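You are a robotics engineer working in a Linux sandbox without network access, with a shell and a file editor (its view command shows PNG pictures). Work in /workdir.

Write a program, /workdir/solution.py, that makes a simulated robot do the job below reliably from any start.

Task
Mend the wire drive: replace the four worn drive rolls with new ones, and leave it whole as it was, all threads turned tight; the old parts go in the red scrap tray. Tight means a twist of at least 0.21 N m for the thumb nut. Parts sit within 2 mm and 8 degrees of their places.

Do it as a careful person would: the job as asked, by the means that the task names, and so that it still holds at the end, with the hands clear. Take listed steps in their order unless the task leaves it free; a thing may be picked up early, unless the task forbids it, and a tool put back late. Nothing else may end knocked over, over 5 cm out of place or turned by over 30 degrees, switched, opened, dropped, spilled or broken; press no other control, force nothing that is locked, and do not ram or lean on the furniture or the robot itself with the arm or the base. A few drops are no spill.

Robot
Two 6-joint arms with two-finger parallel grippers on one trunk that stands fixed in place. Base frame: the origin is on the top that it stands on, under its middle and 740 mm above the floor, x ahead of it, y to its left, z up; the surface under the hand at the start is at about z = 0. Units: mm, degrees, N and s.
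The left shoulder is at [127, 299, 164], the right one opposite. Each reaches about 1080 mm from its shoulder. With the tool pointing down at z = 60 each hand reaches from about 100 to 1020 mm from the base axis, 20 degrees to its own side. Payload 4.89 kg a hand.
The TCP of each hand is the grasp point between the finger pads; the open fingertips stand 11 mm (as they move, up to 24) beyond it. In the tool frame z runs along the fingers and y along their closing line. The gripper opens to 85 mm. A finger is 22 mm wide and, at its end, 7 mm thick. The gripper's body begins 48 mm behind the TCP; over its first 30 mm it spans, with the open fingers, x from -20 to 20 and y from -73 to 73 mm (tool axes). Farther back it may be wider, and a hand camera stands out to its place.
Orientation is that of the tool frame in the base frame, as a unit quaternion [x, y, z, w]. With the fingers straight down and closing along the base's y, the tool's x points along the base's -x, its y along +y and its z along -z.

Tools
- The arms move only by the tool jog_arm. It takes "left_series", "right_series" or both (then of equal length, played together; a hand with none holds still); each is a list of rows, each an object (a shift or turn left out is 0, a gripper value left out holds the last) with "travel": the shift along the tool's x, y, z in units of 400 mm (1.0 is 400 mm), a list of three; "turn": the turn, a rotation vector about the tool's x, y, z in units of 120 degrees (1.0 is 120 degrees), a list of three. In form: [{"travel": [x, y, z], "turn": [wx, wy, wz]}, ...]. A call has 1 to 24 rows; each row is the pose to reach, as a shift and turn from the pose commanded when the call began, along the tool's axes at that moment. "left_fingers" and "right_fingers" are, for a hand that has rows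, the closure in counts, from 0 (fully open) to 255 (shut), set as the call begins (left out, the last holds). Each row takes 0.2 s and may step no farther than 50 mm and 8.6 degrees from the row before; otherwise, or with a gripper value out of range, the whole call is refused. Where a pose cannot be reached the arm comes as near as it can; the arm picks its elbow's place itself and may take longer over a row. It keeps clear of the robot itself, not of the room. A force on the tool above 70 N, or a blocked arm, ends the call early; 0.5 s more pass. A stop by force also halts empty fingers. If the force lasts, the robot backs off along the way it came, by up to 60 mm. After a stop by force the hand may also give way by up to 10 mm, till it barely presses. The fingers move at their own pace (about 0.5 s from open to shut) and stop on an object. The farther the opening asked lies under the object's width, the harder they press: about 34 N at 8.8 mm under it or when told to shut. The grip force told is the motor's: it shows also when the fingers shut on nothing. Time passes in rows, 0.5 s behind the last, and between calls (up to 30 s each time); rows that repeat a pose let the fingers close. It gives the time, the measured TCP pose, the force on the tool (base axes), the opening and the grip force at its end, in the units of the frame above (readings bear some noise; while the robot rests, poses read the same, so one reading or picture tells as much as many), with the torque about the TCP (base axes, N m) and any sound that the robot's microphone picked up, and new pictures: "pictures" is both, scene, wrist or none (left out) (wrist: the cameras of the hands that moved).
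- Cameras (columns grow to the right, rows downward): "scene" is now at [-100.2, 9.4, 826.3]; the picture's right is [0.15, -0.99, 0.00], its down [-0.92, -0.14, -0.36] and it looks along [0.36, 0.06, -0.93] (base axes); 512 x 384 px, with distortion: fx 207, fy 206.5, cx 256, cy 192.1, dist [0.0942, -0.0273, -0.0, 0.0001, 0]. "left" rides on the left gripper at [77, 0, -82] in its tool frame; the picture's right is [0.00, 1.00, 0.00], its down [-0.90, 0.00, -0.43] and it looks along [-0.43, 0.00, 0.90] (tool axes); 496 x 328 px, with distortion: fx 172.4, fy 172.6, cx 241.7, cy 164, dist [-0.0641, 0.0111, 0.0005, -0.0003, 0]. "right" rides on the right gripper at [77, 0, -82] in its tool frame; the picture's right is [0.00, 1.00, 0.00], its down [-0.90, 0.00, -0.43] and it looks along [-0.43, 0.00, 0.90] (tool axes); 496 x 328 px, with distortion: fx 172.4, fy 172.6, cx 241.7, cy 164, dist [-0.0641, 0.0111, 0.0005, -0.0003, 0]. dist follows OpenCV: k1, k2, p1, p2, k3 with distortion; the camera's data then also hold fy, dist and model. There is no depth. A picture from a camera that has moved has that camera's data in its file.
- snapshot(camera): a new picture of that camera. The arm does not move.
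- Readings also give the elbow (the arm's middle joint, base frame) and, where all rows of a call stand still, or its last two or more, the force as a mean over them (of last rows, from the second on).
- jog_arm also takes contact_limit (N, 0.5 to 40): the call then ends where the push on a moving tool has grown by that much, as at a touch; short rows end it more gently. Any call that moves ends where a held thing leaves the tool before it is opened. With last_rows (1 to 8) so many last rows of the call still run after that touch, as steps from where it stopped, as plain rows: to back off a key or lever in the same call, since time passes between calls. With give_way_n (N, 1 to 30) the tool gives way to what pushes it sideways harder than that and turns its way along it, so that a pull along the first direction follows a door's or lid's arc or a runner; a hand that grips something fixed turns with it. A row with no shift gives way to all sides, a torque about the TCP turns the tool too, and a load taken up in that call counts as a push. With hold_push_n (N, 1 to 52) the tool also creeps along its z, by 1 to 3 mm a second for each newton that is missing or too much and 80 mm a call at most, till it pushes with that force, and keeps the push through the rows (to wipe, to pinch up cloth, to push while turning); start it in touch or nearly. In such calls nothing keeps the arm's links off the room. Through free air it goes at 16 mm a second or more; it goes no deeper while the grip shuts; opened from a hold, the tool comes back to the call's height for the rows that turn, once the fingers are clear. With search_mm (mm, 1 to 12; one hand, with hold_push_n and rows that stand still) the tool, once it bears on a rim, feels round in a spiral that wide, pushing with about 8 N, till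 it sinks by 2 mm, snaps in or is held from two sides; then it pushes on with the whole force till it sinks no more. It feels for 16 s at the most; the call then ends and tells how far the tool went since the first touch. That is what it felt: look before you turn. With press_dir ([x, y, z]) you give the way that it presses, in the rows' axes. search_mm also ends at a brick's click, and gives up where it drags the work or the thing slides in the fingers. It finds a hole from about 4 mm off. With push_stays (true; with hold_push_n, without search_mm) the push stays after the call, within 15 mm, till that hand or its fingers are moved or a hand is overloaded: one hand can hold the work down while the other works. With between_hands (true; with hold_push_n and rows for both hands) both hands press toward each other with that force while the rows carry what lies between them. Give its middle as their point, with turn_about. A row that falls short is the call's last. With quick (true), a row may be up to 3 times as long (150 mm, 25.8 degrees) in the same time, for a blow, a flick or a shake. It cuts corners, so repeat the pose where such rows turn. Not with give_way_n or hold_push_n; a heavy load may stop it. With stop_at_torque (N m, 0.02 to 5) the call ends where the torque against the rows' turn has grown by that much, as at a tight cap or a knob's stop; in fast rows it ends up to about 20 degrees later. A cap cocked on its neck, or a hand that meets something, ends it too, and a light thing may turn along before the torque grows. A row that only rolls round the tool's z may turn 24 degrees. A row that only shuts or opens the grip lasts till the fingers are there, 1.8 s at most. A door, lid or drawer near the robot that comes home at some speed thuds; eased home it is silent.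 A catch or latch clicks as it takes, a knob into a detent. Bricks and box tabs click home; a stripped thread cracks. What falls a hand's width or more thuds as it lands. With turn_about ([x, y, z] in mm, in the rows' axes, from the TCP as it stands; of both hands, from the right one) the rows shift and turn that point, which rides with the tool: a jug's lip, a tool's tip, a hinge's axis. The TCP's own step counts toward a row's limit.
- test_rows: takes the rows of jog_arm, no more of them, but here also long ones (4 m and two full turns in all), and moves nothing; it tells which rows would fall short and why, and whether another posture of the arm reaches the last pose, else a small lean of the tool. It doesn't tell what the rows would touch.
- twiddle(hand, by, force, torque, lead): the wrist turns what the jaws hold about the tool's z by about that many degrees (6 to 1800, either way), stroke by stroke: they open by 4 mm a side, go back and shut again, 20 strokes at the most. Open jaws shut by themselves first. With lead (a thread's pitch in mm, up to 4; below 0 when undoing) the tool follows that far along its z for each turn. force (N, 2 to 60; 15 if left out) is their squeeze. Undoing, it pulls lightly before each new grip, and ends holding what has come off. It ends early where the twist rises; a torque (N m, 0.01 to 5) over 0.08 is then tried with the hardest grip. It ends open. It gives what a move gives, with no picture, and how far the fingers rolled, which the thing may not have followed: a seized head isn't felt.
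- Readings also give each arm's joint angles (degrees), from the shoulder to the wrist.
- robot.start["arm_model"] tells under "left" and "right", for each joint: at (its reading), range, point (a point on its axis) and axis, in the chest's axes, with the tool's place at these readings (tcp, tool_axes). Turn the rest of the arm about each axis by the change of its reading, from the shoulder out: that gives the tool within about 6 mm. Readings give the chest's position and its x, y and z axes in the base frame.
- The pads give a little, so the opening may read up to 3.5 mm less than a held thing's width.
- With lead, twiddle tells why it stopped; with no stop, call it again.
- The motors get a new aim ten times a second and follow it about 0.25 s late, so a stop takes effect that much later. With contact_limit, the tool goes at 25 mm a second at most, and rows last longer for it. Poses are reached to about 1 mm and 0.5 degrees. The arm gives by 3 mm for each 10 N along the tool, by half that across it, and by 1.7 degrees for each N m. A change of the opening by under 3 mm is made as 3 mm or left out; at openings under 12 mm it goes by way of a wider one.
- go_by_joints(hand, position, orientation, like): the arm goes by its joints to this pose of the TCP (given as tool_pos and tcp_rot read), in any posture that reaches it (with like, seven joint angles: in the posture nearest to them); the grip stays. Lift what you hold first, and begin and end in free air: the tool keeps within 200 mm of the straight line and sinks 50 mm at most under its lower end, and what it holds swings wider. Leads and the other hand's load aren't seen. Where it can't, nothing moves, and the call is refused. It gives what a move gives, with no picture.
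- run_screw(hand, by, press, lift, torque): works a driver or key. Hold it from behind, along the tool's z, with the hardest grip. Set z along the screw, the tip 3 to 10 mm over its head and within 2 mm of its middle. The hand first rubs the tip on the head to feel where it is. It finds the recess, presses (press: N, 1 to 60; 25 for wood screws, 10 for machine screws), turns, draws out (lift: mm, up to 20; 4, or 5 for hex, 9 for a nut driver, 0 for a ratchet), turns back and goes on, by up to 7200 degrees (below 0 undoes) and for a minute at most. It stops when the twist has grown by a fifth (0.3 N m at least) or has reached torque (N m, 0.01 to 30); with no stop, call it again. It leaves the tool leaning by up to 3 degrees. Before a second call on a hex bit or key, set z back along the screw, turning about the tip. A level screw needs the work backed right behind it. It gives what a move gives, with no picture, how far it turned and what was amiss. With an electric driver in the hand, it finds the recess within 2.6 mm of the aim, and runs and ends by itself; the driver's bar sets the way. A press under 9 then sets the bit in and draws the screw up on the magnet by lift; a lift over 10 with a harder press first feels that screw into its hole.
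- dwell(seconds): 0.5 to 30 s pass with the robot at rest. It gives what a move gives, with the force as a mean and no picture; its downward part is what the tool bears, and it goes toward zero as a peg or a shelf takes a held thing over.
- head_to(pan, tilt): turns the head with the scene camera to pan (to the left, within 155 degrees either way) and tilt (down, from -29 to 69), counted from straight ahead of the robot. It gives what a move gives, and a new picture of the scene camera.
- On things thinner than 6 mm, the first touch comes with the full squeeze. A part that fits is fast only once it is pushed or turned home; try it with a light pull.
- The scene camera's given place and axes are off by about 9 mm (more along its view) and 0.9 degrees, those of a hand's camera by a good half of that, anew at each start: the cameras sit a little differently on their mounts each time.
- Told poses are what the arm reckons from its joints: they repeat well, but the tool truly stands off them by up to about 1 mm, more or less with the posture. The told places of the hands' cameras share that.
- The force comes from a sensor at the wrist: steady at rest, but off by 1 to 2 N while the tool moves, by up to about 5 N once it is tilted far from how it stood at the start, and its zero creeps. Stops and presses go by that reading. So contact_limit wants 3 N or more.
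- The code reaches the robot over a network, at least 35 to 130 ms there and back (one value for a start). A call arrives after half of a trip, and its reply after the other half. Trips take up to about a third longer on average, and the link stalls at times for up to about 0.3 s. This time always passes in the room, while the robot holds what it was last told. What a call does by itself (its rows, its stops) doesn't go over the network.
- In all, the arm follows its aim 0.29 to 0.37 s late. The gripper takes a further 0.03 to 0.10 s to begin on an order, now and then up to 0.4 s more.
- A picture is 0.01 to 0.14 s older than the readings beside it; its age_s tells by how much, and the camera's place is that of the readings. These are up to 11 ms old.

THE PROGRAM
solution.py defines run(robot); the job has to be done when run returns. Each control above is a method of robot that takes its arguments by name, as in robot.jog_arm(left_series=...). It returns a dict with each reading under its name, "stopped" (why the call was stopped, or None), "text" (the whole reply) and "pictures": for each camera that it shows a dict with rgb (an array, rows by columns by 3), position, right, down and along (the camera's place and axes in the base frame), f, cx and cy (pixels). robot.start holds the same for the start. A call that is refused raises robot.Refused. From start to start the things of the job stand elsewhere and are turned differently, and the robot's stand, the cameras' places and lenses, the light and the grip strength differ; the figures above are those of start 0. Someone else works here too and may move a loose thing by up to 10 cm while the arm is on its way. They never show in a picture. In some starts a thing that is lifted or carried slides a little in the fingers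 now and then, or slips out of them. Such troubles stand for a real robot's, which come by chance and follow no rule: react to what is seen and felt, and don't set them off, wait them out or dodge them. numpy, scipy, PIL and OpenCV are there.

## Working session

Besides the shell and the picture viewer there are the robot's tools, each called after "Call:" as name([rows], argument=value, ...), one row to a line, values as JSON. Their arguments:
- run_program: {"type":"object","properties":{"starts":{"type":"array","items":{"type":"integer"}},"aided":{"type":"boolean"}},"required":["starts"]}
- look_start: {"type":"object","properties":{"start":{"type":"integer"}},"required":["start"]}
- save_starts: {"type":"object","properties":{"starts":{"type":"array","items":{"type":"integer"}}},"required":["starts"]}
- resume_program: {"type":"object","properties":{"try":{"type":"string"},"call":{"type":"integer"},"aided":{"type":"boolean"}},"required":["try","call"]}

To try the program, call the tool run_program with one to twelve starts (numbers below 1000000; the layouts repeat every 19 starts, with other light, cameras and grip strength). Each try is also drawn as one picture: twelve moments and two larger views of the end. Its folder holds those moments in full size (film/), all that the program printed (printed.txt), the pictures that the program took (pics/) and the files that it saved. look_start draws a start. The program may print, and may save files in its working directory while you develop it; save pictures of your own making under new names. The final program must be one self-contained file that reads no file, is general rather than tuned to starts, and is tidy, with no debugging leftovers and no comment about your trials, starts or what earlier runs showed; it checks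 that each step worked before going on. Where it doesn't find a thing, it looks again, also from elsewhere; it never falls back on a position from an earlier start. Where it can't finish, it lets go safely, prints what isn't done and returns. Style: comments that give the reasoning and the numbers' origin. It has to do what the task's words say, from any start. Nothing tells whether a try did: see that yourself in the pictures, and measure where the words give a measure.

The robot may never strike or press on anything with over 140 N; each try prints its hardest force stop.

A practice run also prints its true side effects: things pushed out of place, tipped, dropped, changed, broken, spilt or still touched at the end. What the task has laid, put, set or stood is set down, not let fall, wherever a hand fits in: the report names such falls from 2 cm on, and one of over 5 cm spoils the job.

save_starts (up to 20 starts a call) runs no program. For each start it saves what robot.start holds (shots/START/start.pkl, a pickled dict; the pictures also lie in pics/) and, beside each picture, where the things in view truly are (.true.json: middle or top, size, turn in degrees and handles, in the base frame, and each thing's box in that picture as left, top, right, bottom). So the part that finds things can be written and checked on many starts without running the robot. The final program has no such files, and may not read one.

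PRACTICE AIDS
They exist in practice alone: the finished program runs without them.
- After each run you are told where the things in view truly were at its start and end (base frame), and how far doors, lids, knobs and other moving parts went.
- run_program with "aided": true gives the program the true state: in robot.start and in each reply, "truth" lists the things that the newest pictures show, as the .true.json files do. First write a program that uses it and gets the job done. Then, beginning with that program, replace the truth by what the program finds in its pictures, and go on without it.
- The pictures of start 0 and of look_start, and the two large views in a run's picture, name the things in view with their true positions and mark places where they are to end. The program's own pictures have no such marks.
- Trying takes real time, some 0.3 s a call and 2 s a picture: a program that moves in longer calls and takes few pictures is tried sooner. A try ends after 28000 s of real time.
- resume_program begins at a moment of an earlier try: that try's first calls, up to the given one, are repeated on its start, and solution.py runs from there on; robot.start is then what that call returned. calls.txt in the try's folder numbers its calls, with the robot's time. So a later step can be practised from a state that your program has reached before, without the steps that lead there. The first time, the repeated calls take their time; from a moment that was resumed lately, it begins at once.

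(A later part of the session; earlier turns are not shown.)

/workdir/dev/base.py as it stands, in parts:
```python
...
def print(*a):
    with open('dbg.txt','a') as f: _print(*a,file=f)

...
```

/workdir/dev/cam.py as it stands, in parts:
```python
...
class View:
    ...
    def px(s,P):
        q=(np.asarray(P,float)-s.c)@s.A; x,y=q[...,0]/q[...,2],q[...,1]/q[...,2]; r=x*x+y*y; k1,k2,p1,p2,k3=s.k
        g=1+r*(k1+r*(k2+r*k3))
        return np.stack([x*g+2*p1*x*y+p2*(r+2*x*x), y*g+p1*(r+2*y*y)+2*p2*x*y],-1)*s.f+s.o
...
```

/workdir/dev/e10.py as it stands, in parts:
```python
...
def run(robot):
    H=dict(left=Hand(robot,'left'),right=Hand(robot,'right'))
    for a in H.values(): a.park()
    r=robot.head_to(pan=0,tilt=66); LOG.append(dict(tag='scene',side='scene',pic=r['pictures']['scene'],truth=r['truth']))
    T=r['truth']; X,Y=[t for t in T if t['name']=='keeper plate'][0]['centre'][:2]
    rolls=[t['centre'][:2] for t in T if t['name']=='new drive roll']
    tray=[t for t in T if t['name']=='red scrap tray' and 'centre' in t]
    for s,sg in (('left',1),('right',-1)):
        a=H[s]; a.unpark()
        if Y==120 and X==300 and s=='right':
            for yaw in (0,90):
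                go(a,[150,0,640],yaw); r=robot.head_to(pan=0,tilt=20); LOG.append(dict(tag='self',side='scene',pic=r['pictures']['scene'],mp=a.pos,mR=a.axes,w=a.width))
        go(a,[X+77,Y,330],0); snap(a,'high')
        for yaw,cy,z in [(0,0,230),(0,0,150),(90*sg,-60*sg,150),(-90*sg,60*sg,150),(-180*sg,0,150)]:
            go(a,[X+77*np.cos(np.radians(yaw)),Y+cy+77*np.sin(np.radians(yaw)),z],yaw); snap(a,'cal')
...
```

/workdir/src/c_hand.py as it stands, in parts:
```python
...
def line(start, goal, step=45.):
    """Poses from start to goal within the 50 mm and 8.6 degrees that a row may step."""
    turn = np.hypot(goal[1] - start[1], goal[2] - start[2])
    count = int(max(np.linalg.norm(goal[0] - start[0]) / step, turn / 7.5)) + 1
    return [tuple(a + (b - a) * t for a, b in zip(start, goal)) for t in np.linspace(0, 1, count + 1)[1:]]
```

View /workdir/v/b.png

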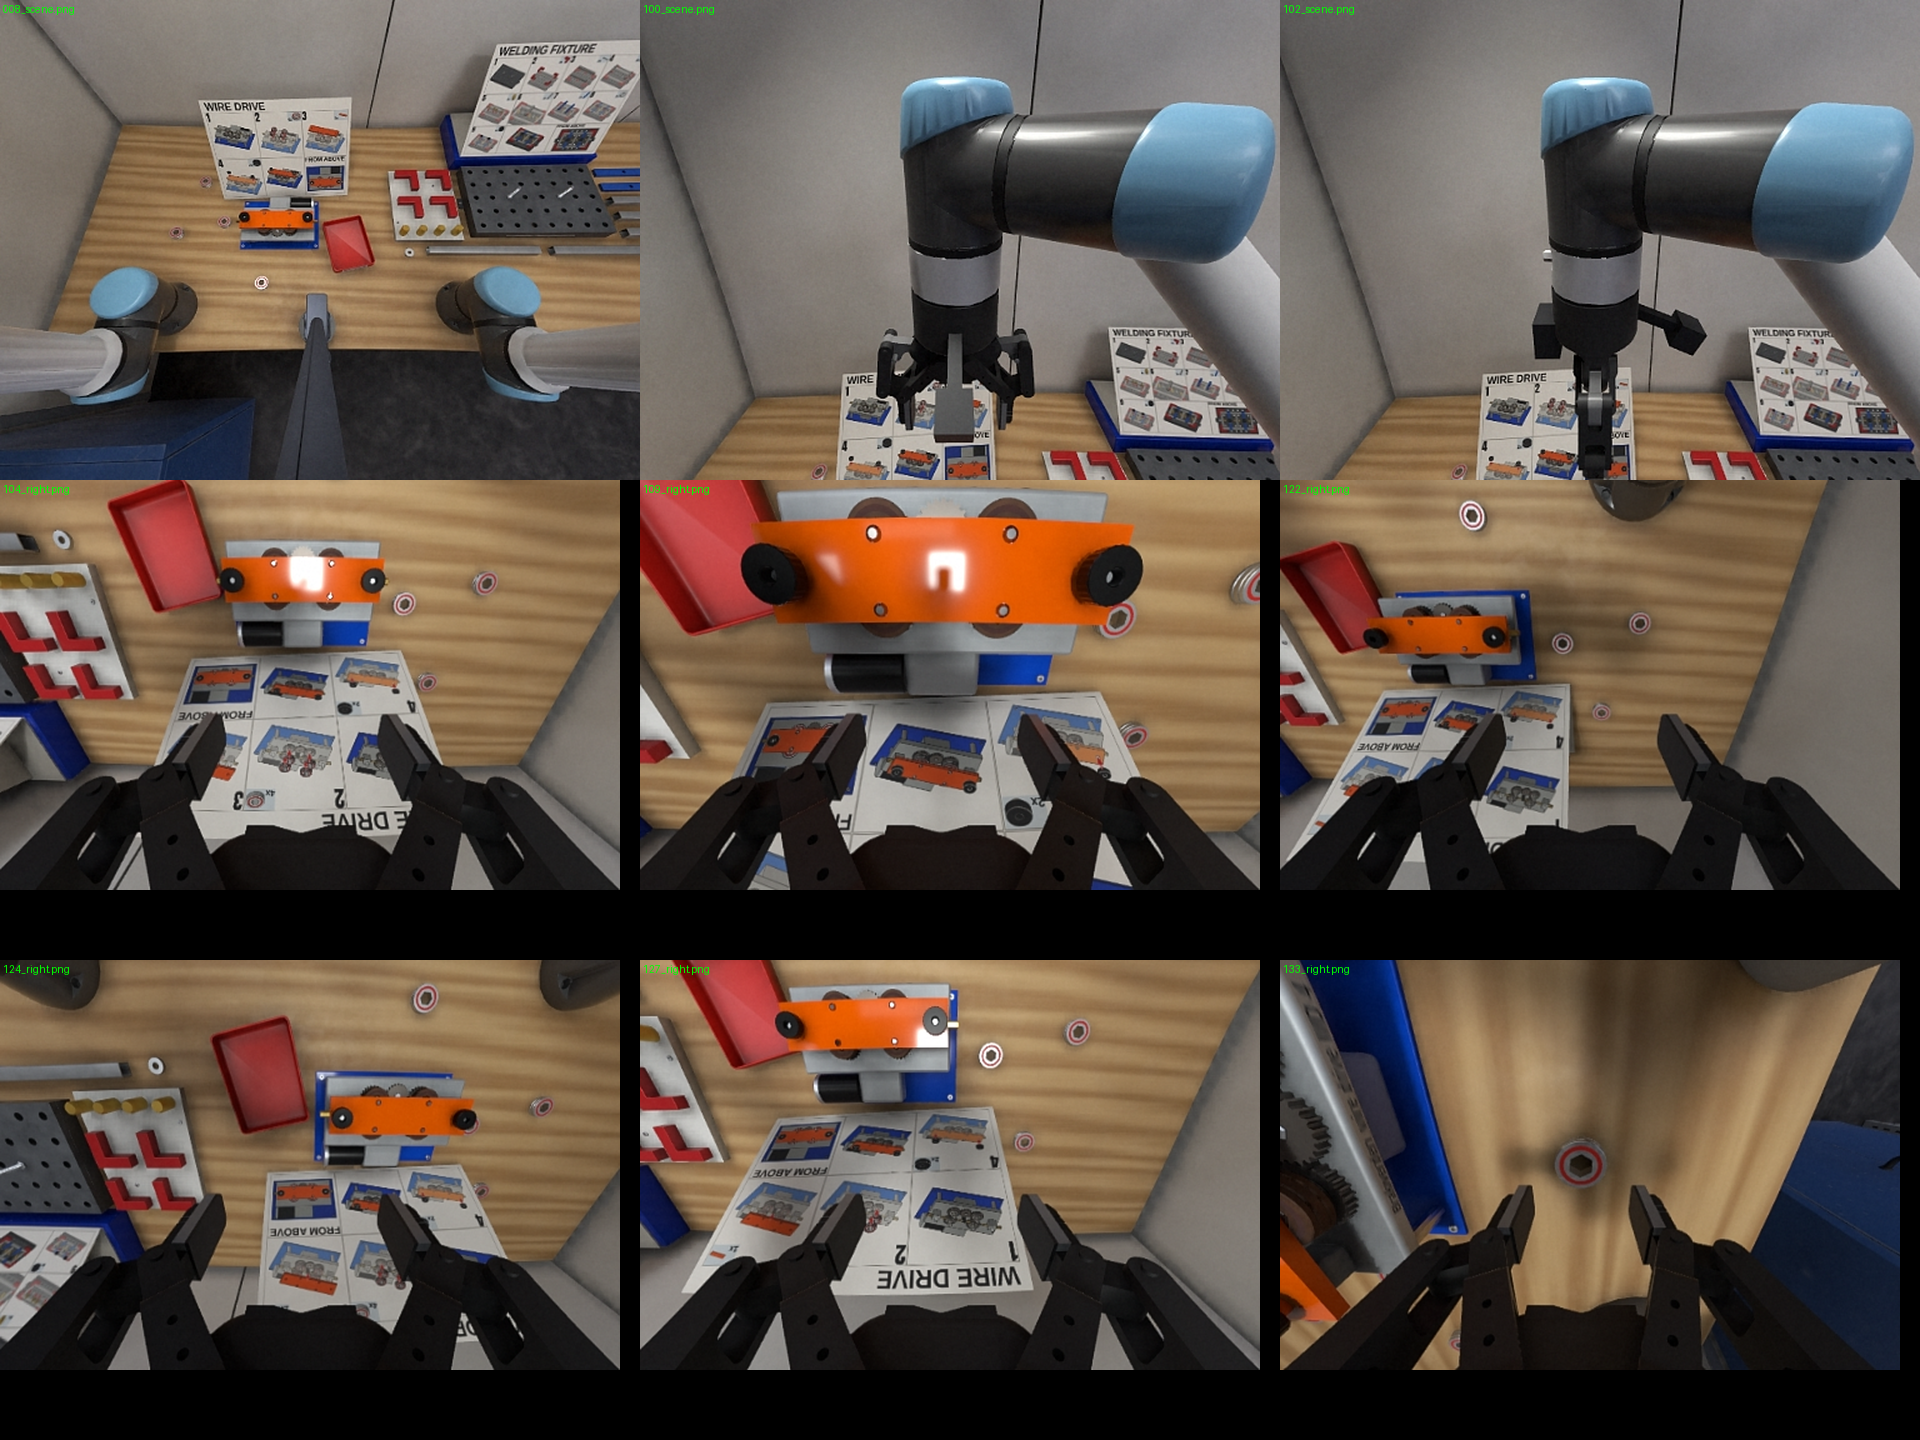

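```bash
cd /workdir && cat > dev/selfm.py <<'E'
import sys; sys.path.insert(0,'dev')
from cam import *
L=pickle.load(open('runs/011_start6/log.pkl','rb'))
ims=[]
for l,x in ((L[11],150),(L[11],75),(L[12],150)):
    v=View(l['pic'])
    Z,Y=np.meshgrid(640+np.arange(340,-40,-.5),np.arange(130,-200,-.5),indexing='ij')
    uv=v.px(np.stack([0*Y+x,Y,Z],-1)).astype(np.float32)
    im=np.clip(cv2.remap(v.rgb,uv[...,0],uv[...,1],cv2.INTER_CUBIC)**.6*10,0,255).astype(np.uint8).copy()
    for z in range(-20,340,20):
        r=int((340-z)*2); cv2.line(im,(0,r),(660,r),(0,255,0) if z%100==0 else (0,120,0),1); cv2.putText(im,str(z),(0,r),0,.4,(255,255,0))
    for y in range(-180,130,20):
        c=int((130-y)*2); cv2.line(im,(c,0),(c,760),(0,255,0) if y%100==0 else (0,120,0),1); cv2.putText(im,str(y),(c,10),0,.35,(255,255,0))
    ims.append(im)
cv2.imwrite('v/a.png',np.hstack(ims)[...,::-1])
E
python dev/selfm.py
```

```text
/workdir/dev/selfm.py:9: RuntimeWarning: invalid value encountered in power
  im=np.clip(cv2.remap(v.rgb,uv[...,0],uv[...,1],cv2.INTER_CUBIC)**.6*10,0,255).astype(np.uint8).copy()
/workdir/dev/selfm.py:9: RuntimeWarning: invalid value encountered in cast
  im=np.clip(cv2.remap(v.rgb,uv[...,0],uv[...,1],cv2.INTER_CUBIC)**.6*10,0,255).astype(np.uint8).copy()
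```

View /workdir/v/a.png

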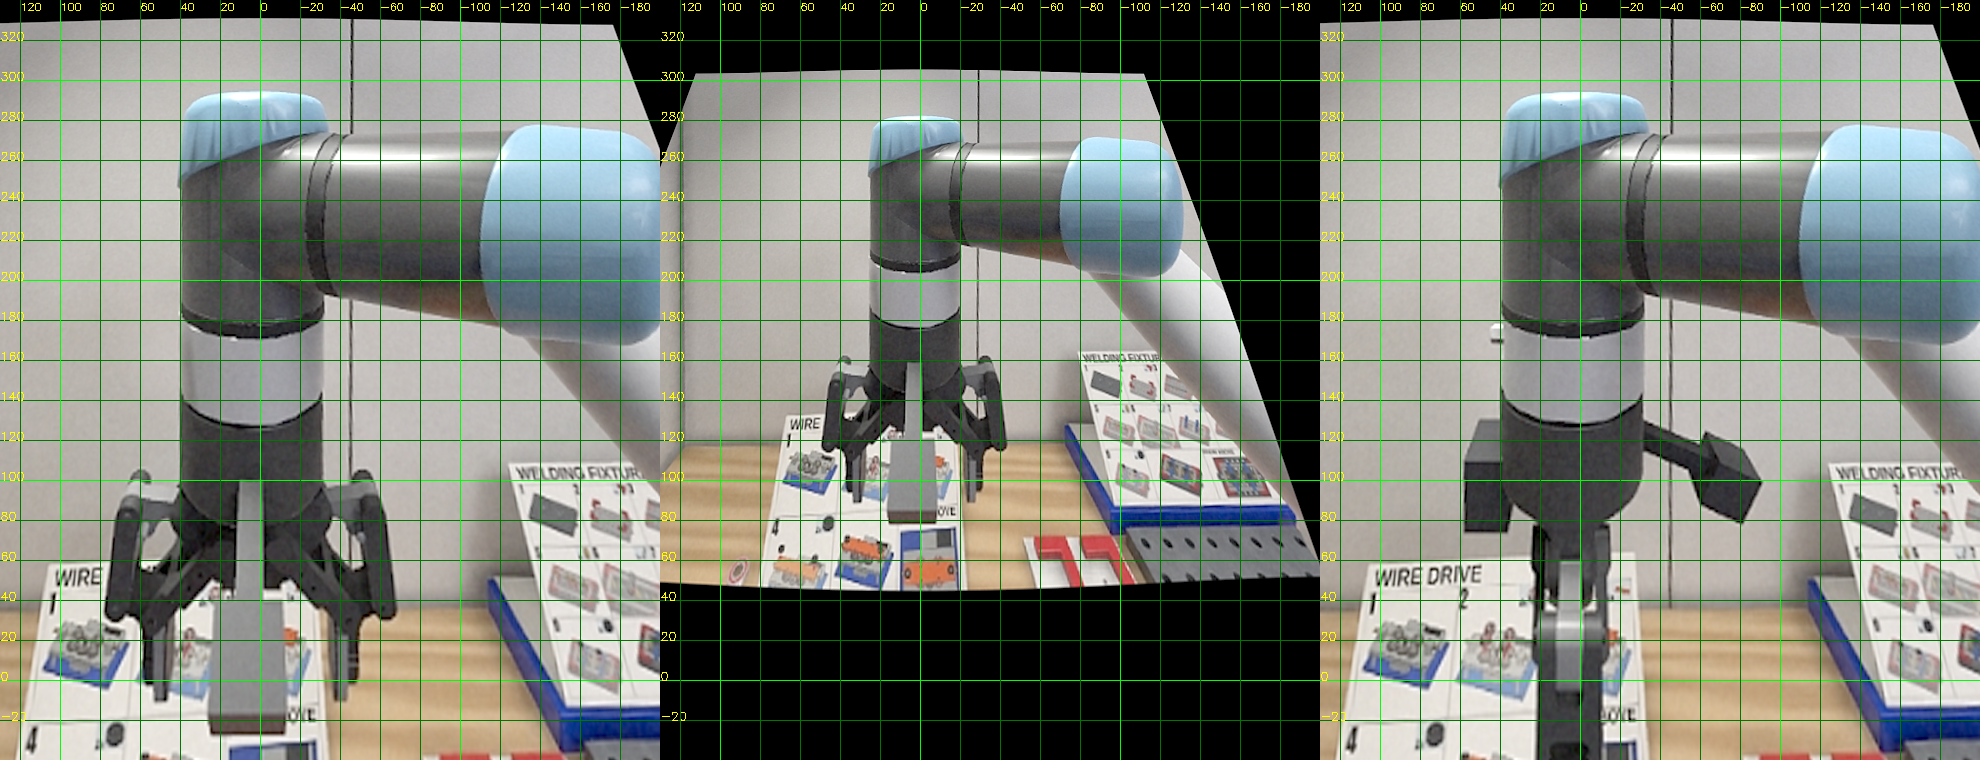

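```bash
cd /workdir
cat > dev/data.py <<'E'
import pickle,glob
def load(name): return pickle.load(open(f'/workdir/runs/{name}/log.pkl','rb'))
SETS={int(d.split('start')[1]):load(d) for d in ['010_start2','011_start5','011_start6','011_start7','011_start10','011_start13','011_start18']}
E
python - <<'E'
import sys; sys.path.insert(0,'dev')
from data import *; import numpy as np, cv2
rows=[]
for s,L in SETS.items():
    g=lambda t,side=None:[l for l in L if l['tag']==t and (side is None or l['side']==side)]
    ims=[L[0],g('high','left')[0],(g('survey') or g('high'))[0],(g('roll high'))[-1]]
    rows.append(np.hstack([np.asarray(l['pic']['rgb'])[:260,:496] for l in ims]))
cv2.imwrite('v/a.png',np.vstack(rows)[...,::-1])
E
```

```text
(no output)
```

View /workdir/v/a.png

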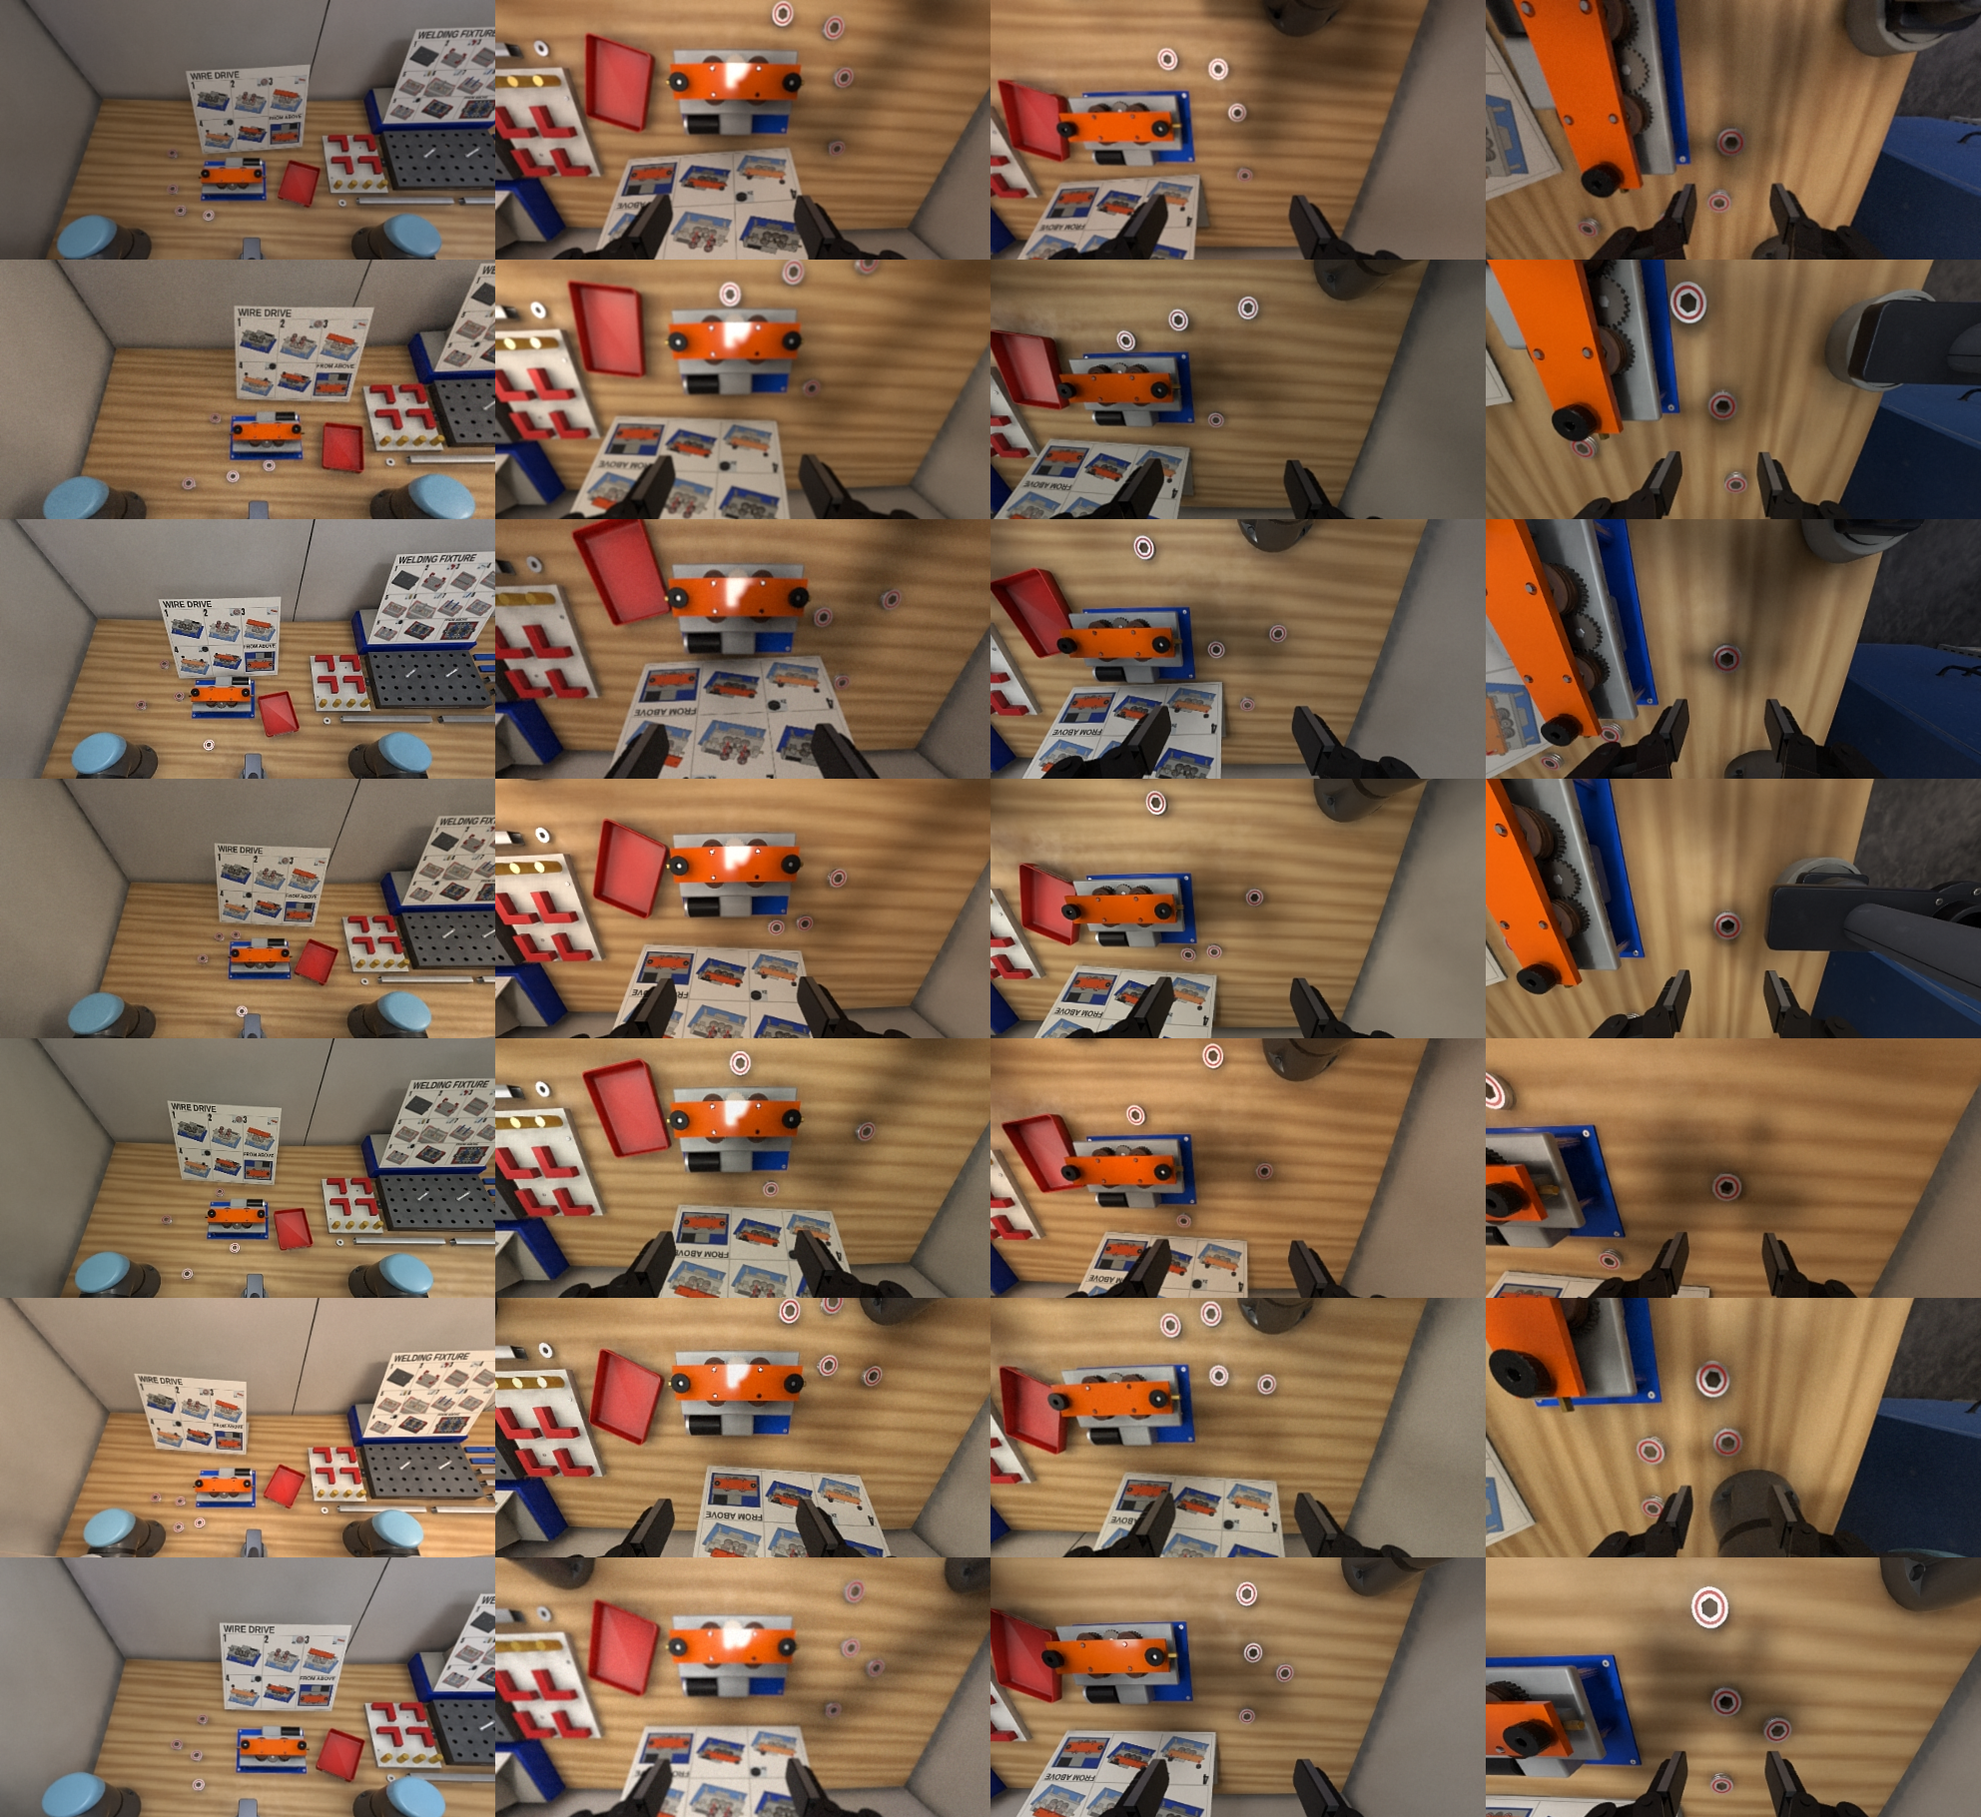

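```bash
cd /workdir && cat > dev/col.py <<'E'
import sys; sys.path.insert(0,'dev')
from cam import *; from data import *
np.set_printoptions(precision=2,suppress=True,linewidth=220)
def at(v,P):
    uv=np.round(v.px(np.array(P,float))).astype(int); ok=(uv>=0).all(1)&(uv[:,0]<496)&(uv[:,1]<328); uv=uv[ok]
    return np.median(v.rgb[uv[:,1],uv[:,0]],0) if len(uv) else np.full(3,np.nan)
def patch(x,y,z,r=5): return [(x+a,y+b,z) for a in np.linspace(-r,r,7) for b in np.linspace(-r,r,7)]
for s,L in SETS.items():
    T=L[0]['truth']; X,Y=[t for t in T if t['name']=='keeper plate'][0]['centre'][:2]; tr=[t for t in T if t['name']=='red scrap tray'][0]['centre']
    for l in [L[0]]+[l for l in L if l['tag']=='high']:
        v=View(l['pic'])
        w=at(v,patch(300,Y+300,0,200))
        g=np.array([1.33,1,.64])/w*w[1]
        f=lambda c:(c*g/w[1])
        print(s,l['side'][:1],'wood',w,w/w[1],'or',f(at(v,patch(X+8,Y+58,95))),'tray',f(at(v,patch(*tr[:2],4,30))),'deck',f(at(v,patch(X-42,Y+80,60,4))),'blue',f(at(v,patch(X+100,Y+70,4,5))))
E
python dev/col.py; python - <<'E'
import pickle
for r in ['004','005','006','007','008']:
    L=pickle.load(open(f'/workdir/runs/{r}_start0/log.pkl','rb'))
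    print(r,[(i,l['tag'],int(l['mp'][2])) for i,l in enumerate(L)])
print(L[0].keys())
E
```

```text
004 [(0, 'nut', 139), (1, 'nut lifted', 168), (2, 'nut lifted', 168), (3, 'nut down', 31), (4, 'nut', 139), (5, 'nut lifted', 170), (6, 'nut lifted', 169), (7, 'nut down', 32), (8, 'plate', 150), (9, 'plate', 160), (10, 'plate held', 103), (11, 'plate lifted', 140)]
005 [(0, 'plate down', 20), (1, 'worn', 149), (2, 'worn held', 98), (3, 'worn lifted', 140), (4, 'worn held', 98), (5, 'worn lifted', 140), (6, 'worn held', 98), (7, 'worn lifted', 140), (8, 'worn held', 99), (9, 'worn lifted', 140), (10, 'tray', 139), (11, 'shafts', 149), (12, 'shafts', 124), (13, 'shafts', 124), (14, 'shafts', 125), (15, 'shafts', 125), (16, 'shafts', 125), (17, 'shafts', 124), (18, 'shafts side', 130), (19, 'new', 129), (20, 'new', 90)]
006 [(0, 'held1', 23), (1, 'pre', 23), (2, 'held2', 23), (3, 'held up', 60), (4, 'over', 124), (5, 'in', 108), (6, 'in', 108), (7, 'over', 113)]
007 [(0, 'seated', 141), (1, 'plate', 50), (2, 'plate held', 151), (3, 'plate held', 129), (4, 'plate held', 128)]
008 [(0, 'nut', 70), (1, 'nut', 32), (2, 'nut held', 160), (3, 'nut held', 160), (4, 'nut on', 134), (5, 'nut on', 135), (6, 'nut done', 127), (7, 'end', 123)]
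dict_keys(['tag', 'side', 'pic', 'mp', 'mR', 'w', 'truth'])Traceback (most recent call last):
  File "/workdir/dev/col.py", line 9, in <module>
    T=L[0]['truth']; X,Y=[t for t in T if t['name']=='keeper plate'][0]['centre'][:2]; tr=[t for t in T if t['name']=='red scrap tray'][0]['centre']
                                                                                          ~~~~~~~~~~~~~~~~~~~~~~~~~~~~~~~~~~~~~~~~~~~~~~~~^^^^^^^^^^
KeyError: 'centre'
```

```bash
cd /workdir && cat >> dev/data.py <<'E'
def truth(L,name):
    for l in L:
        t=[t for t in (l.get('truth') or []) if t['name']==name and 'centre' in t]
        if t: return t
E
sed -i "s/T=L\[0\]\['truth'\]; X,Y=.*/X,Y=truth(L,'keeper plate')[0]['centre'][:2]; tr=truth(L,'red scrap tray')[0]['centre']/" dev/col.py && python dev/col.py
python - <<'E'
import sys; sys.path.insert(0,'dev')
from data import *; import numpy as np, cv2
P=[('004',0),('004',3),('004',10),('004',11),('005',1),('005',3),('005',10),('005',11),('006',2),('006',4),('007',0),('007',1),('007',2),('008',0),('008',2),('008',6)]
ims=[np.asarray(load(r+'_start0')[i]['pic']['rgb']) for r,i in P]
cv2.imwrite('v/a.png',np.vstack([np.hstack(ims[i:i+4]) for i in range(0,16,4)])[...,::-1])
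E
```

```text
2 s wood [113.  86.  58.] [1.31 1.   0.67] or [2.14 0.79 0.07] tray [1.75 0.49 0.42] deck [1.15 1.13 1.06] blue [0.16 0.43 1.14]
2 l wood [135.5  98.   65.5] [1.38 1.   0.67] or [1.55 0.54 0.  ] tray [2.   0.79 0.7 ] deck [1.25 1.22 1.1 ] blue [0.07 0.35 0.93]
2 r wood [166.  122.5  83.5] [1.36 1.   0.68] or [1.91 0.73 0.08] tray [1.47 0.6  0.52] deck [1.37 1.33 1.2 ] blue [0.1  0.42 1.03]
5 s wood [146. 110.  73.] [1.33 1.   0.66] or [1.89 0.7  0.01] tray [1.62 0.44 0.38] deck [1.25 1.24 1.17] blue [0.56 0.69 1.14]
5 l wood [132.   97.5  62. ] [1.35 1.   0.64] or [1.77 0.62 0.  ] tray [2.13 0.92 0.84] deck [1.33 1.25 1.19] blue [0.07 0.3  0.83]
5 r wood [139.5 108.   72.5] [1.29 1.   0.67] or [1.97 0.76 0.12] tray [1.8  0.81 0.73] deck [1.46 1.47 1.39] blue [0.07 0.44 1.17]
6 s wood [147. 117.  84.] [1.26 1.   0.72] or [2.03 0.74 0.04] tray [1.69 0.69 0.6 ] deck [1.3  1.24 1.1 ] blue [0.15 0.44 1.06]
6 l wood [121.5  93.   63. ] [1.31 1.   0.68] or [1.5  0.49 0.  ] tray [1.99 0.67 0.59] deck [1.27 0.86 0.71] blue [0.04 0.29 0.8 ]
6 r wood [154.5 124.   88. ] [1.25 1.   0.71] or [1.96 0.75 0.14] tray [1.65 0.6  0.54] deck [1.45 1.38 1.26] blue [0.09 0.4  1.05]
7 s wood [138. 104.  68.] [1.33 1.   0.65] or [1.99 0.77 0.04] tray [1.69 0.44 0.37] deck [1.13 1.12 1.04] blue [0.19 0.43 1.09]
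7 l wood [142. 101.  63.] [1.41 1.   0.62] or [1.72 0.61 0.  ] tray [2.02 0.84 0.77] deck [1.36 1.36 1.31] blue [0.06 0.32 0.87]
7 r wood [161.5 126.   83. ] [1.28 1.   0.66] or [1.91 0.75 0.13] tray [1.61 0.65 0.59] deck [1.38 1.36 1.29] blue [0.08 0.41 1.09]
10 s wood [141. 112.  73.] [1.26 1.   0.65] or [2.04 0.77 0.01] tray [1.75 0.62 0.54] deck [1.19 1.14 1.05] blue [0.15 0.47 1.17]
10 l wood [138.  104.5  69. ] [1.32 1.   0.66] or [1.52 0.54 0.  ] tray [2.03 0.83 0.74] deck [1.21 1.22 1.09] blue [0.08 0.33 0.88]
10 r wood [146.5 106.   63.5] [1.38 1.   0.6 ] or [1.95 0.76 0.14] tray [1.68 0.68 0.63] deck [1.34 1.25 1.19] blue [0.07 0.42 1.15]
13 s wood [183. 145.  96.] [1.26 1.   0.66] or [1.85 0.74 0.15] tray [1.69 0.44 0.37] deck [1.31 1.18 1.09] blue [0.22 0.48 1.05]
13 l wood [162. 124.  80.] [1.31 1.   0.65] or [1.64 0.58 0.  ] tray [1.79 0.7  0.63] deck [1.18 1.16 1.1 ] blue [0.09 0.34 0.86]
13 r wood [170.5 136.5  88. ] [1.25 1.   0.64] or [1.89 0.81 0.27] tray [1.67 0.64 0.58] deck [1.44 1.36 1.29] blue [0.12 0.42 1.1 ]
18 s wood [164. 132.  93.] [1.24 1.   0.7 ] or [1.8  0.74 0.21] tray [1.56 0.47 0.4 ] deck [1.12 1.05 0.96] blue [0.23 0.44 0.97]
18 l wood [154.5 120.   80. ] [1.29 1.   0.67] or [1.89 0.68 0.  ] tray [1.95 0.72 0.66] deck [1.48 1.32 1.22] blue [0.06 0.31 0.87]
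18 r wood [158. 125.  87.] [1.26 1.   0.7 ] or [1.93 0.79 0.21] tray [1.46 0.58 0.51] deck [1.45 1.39 1.27] blue [0.1  0.45 1.14]
```

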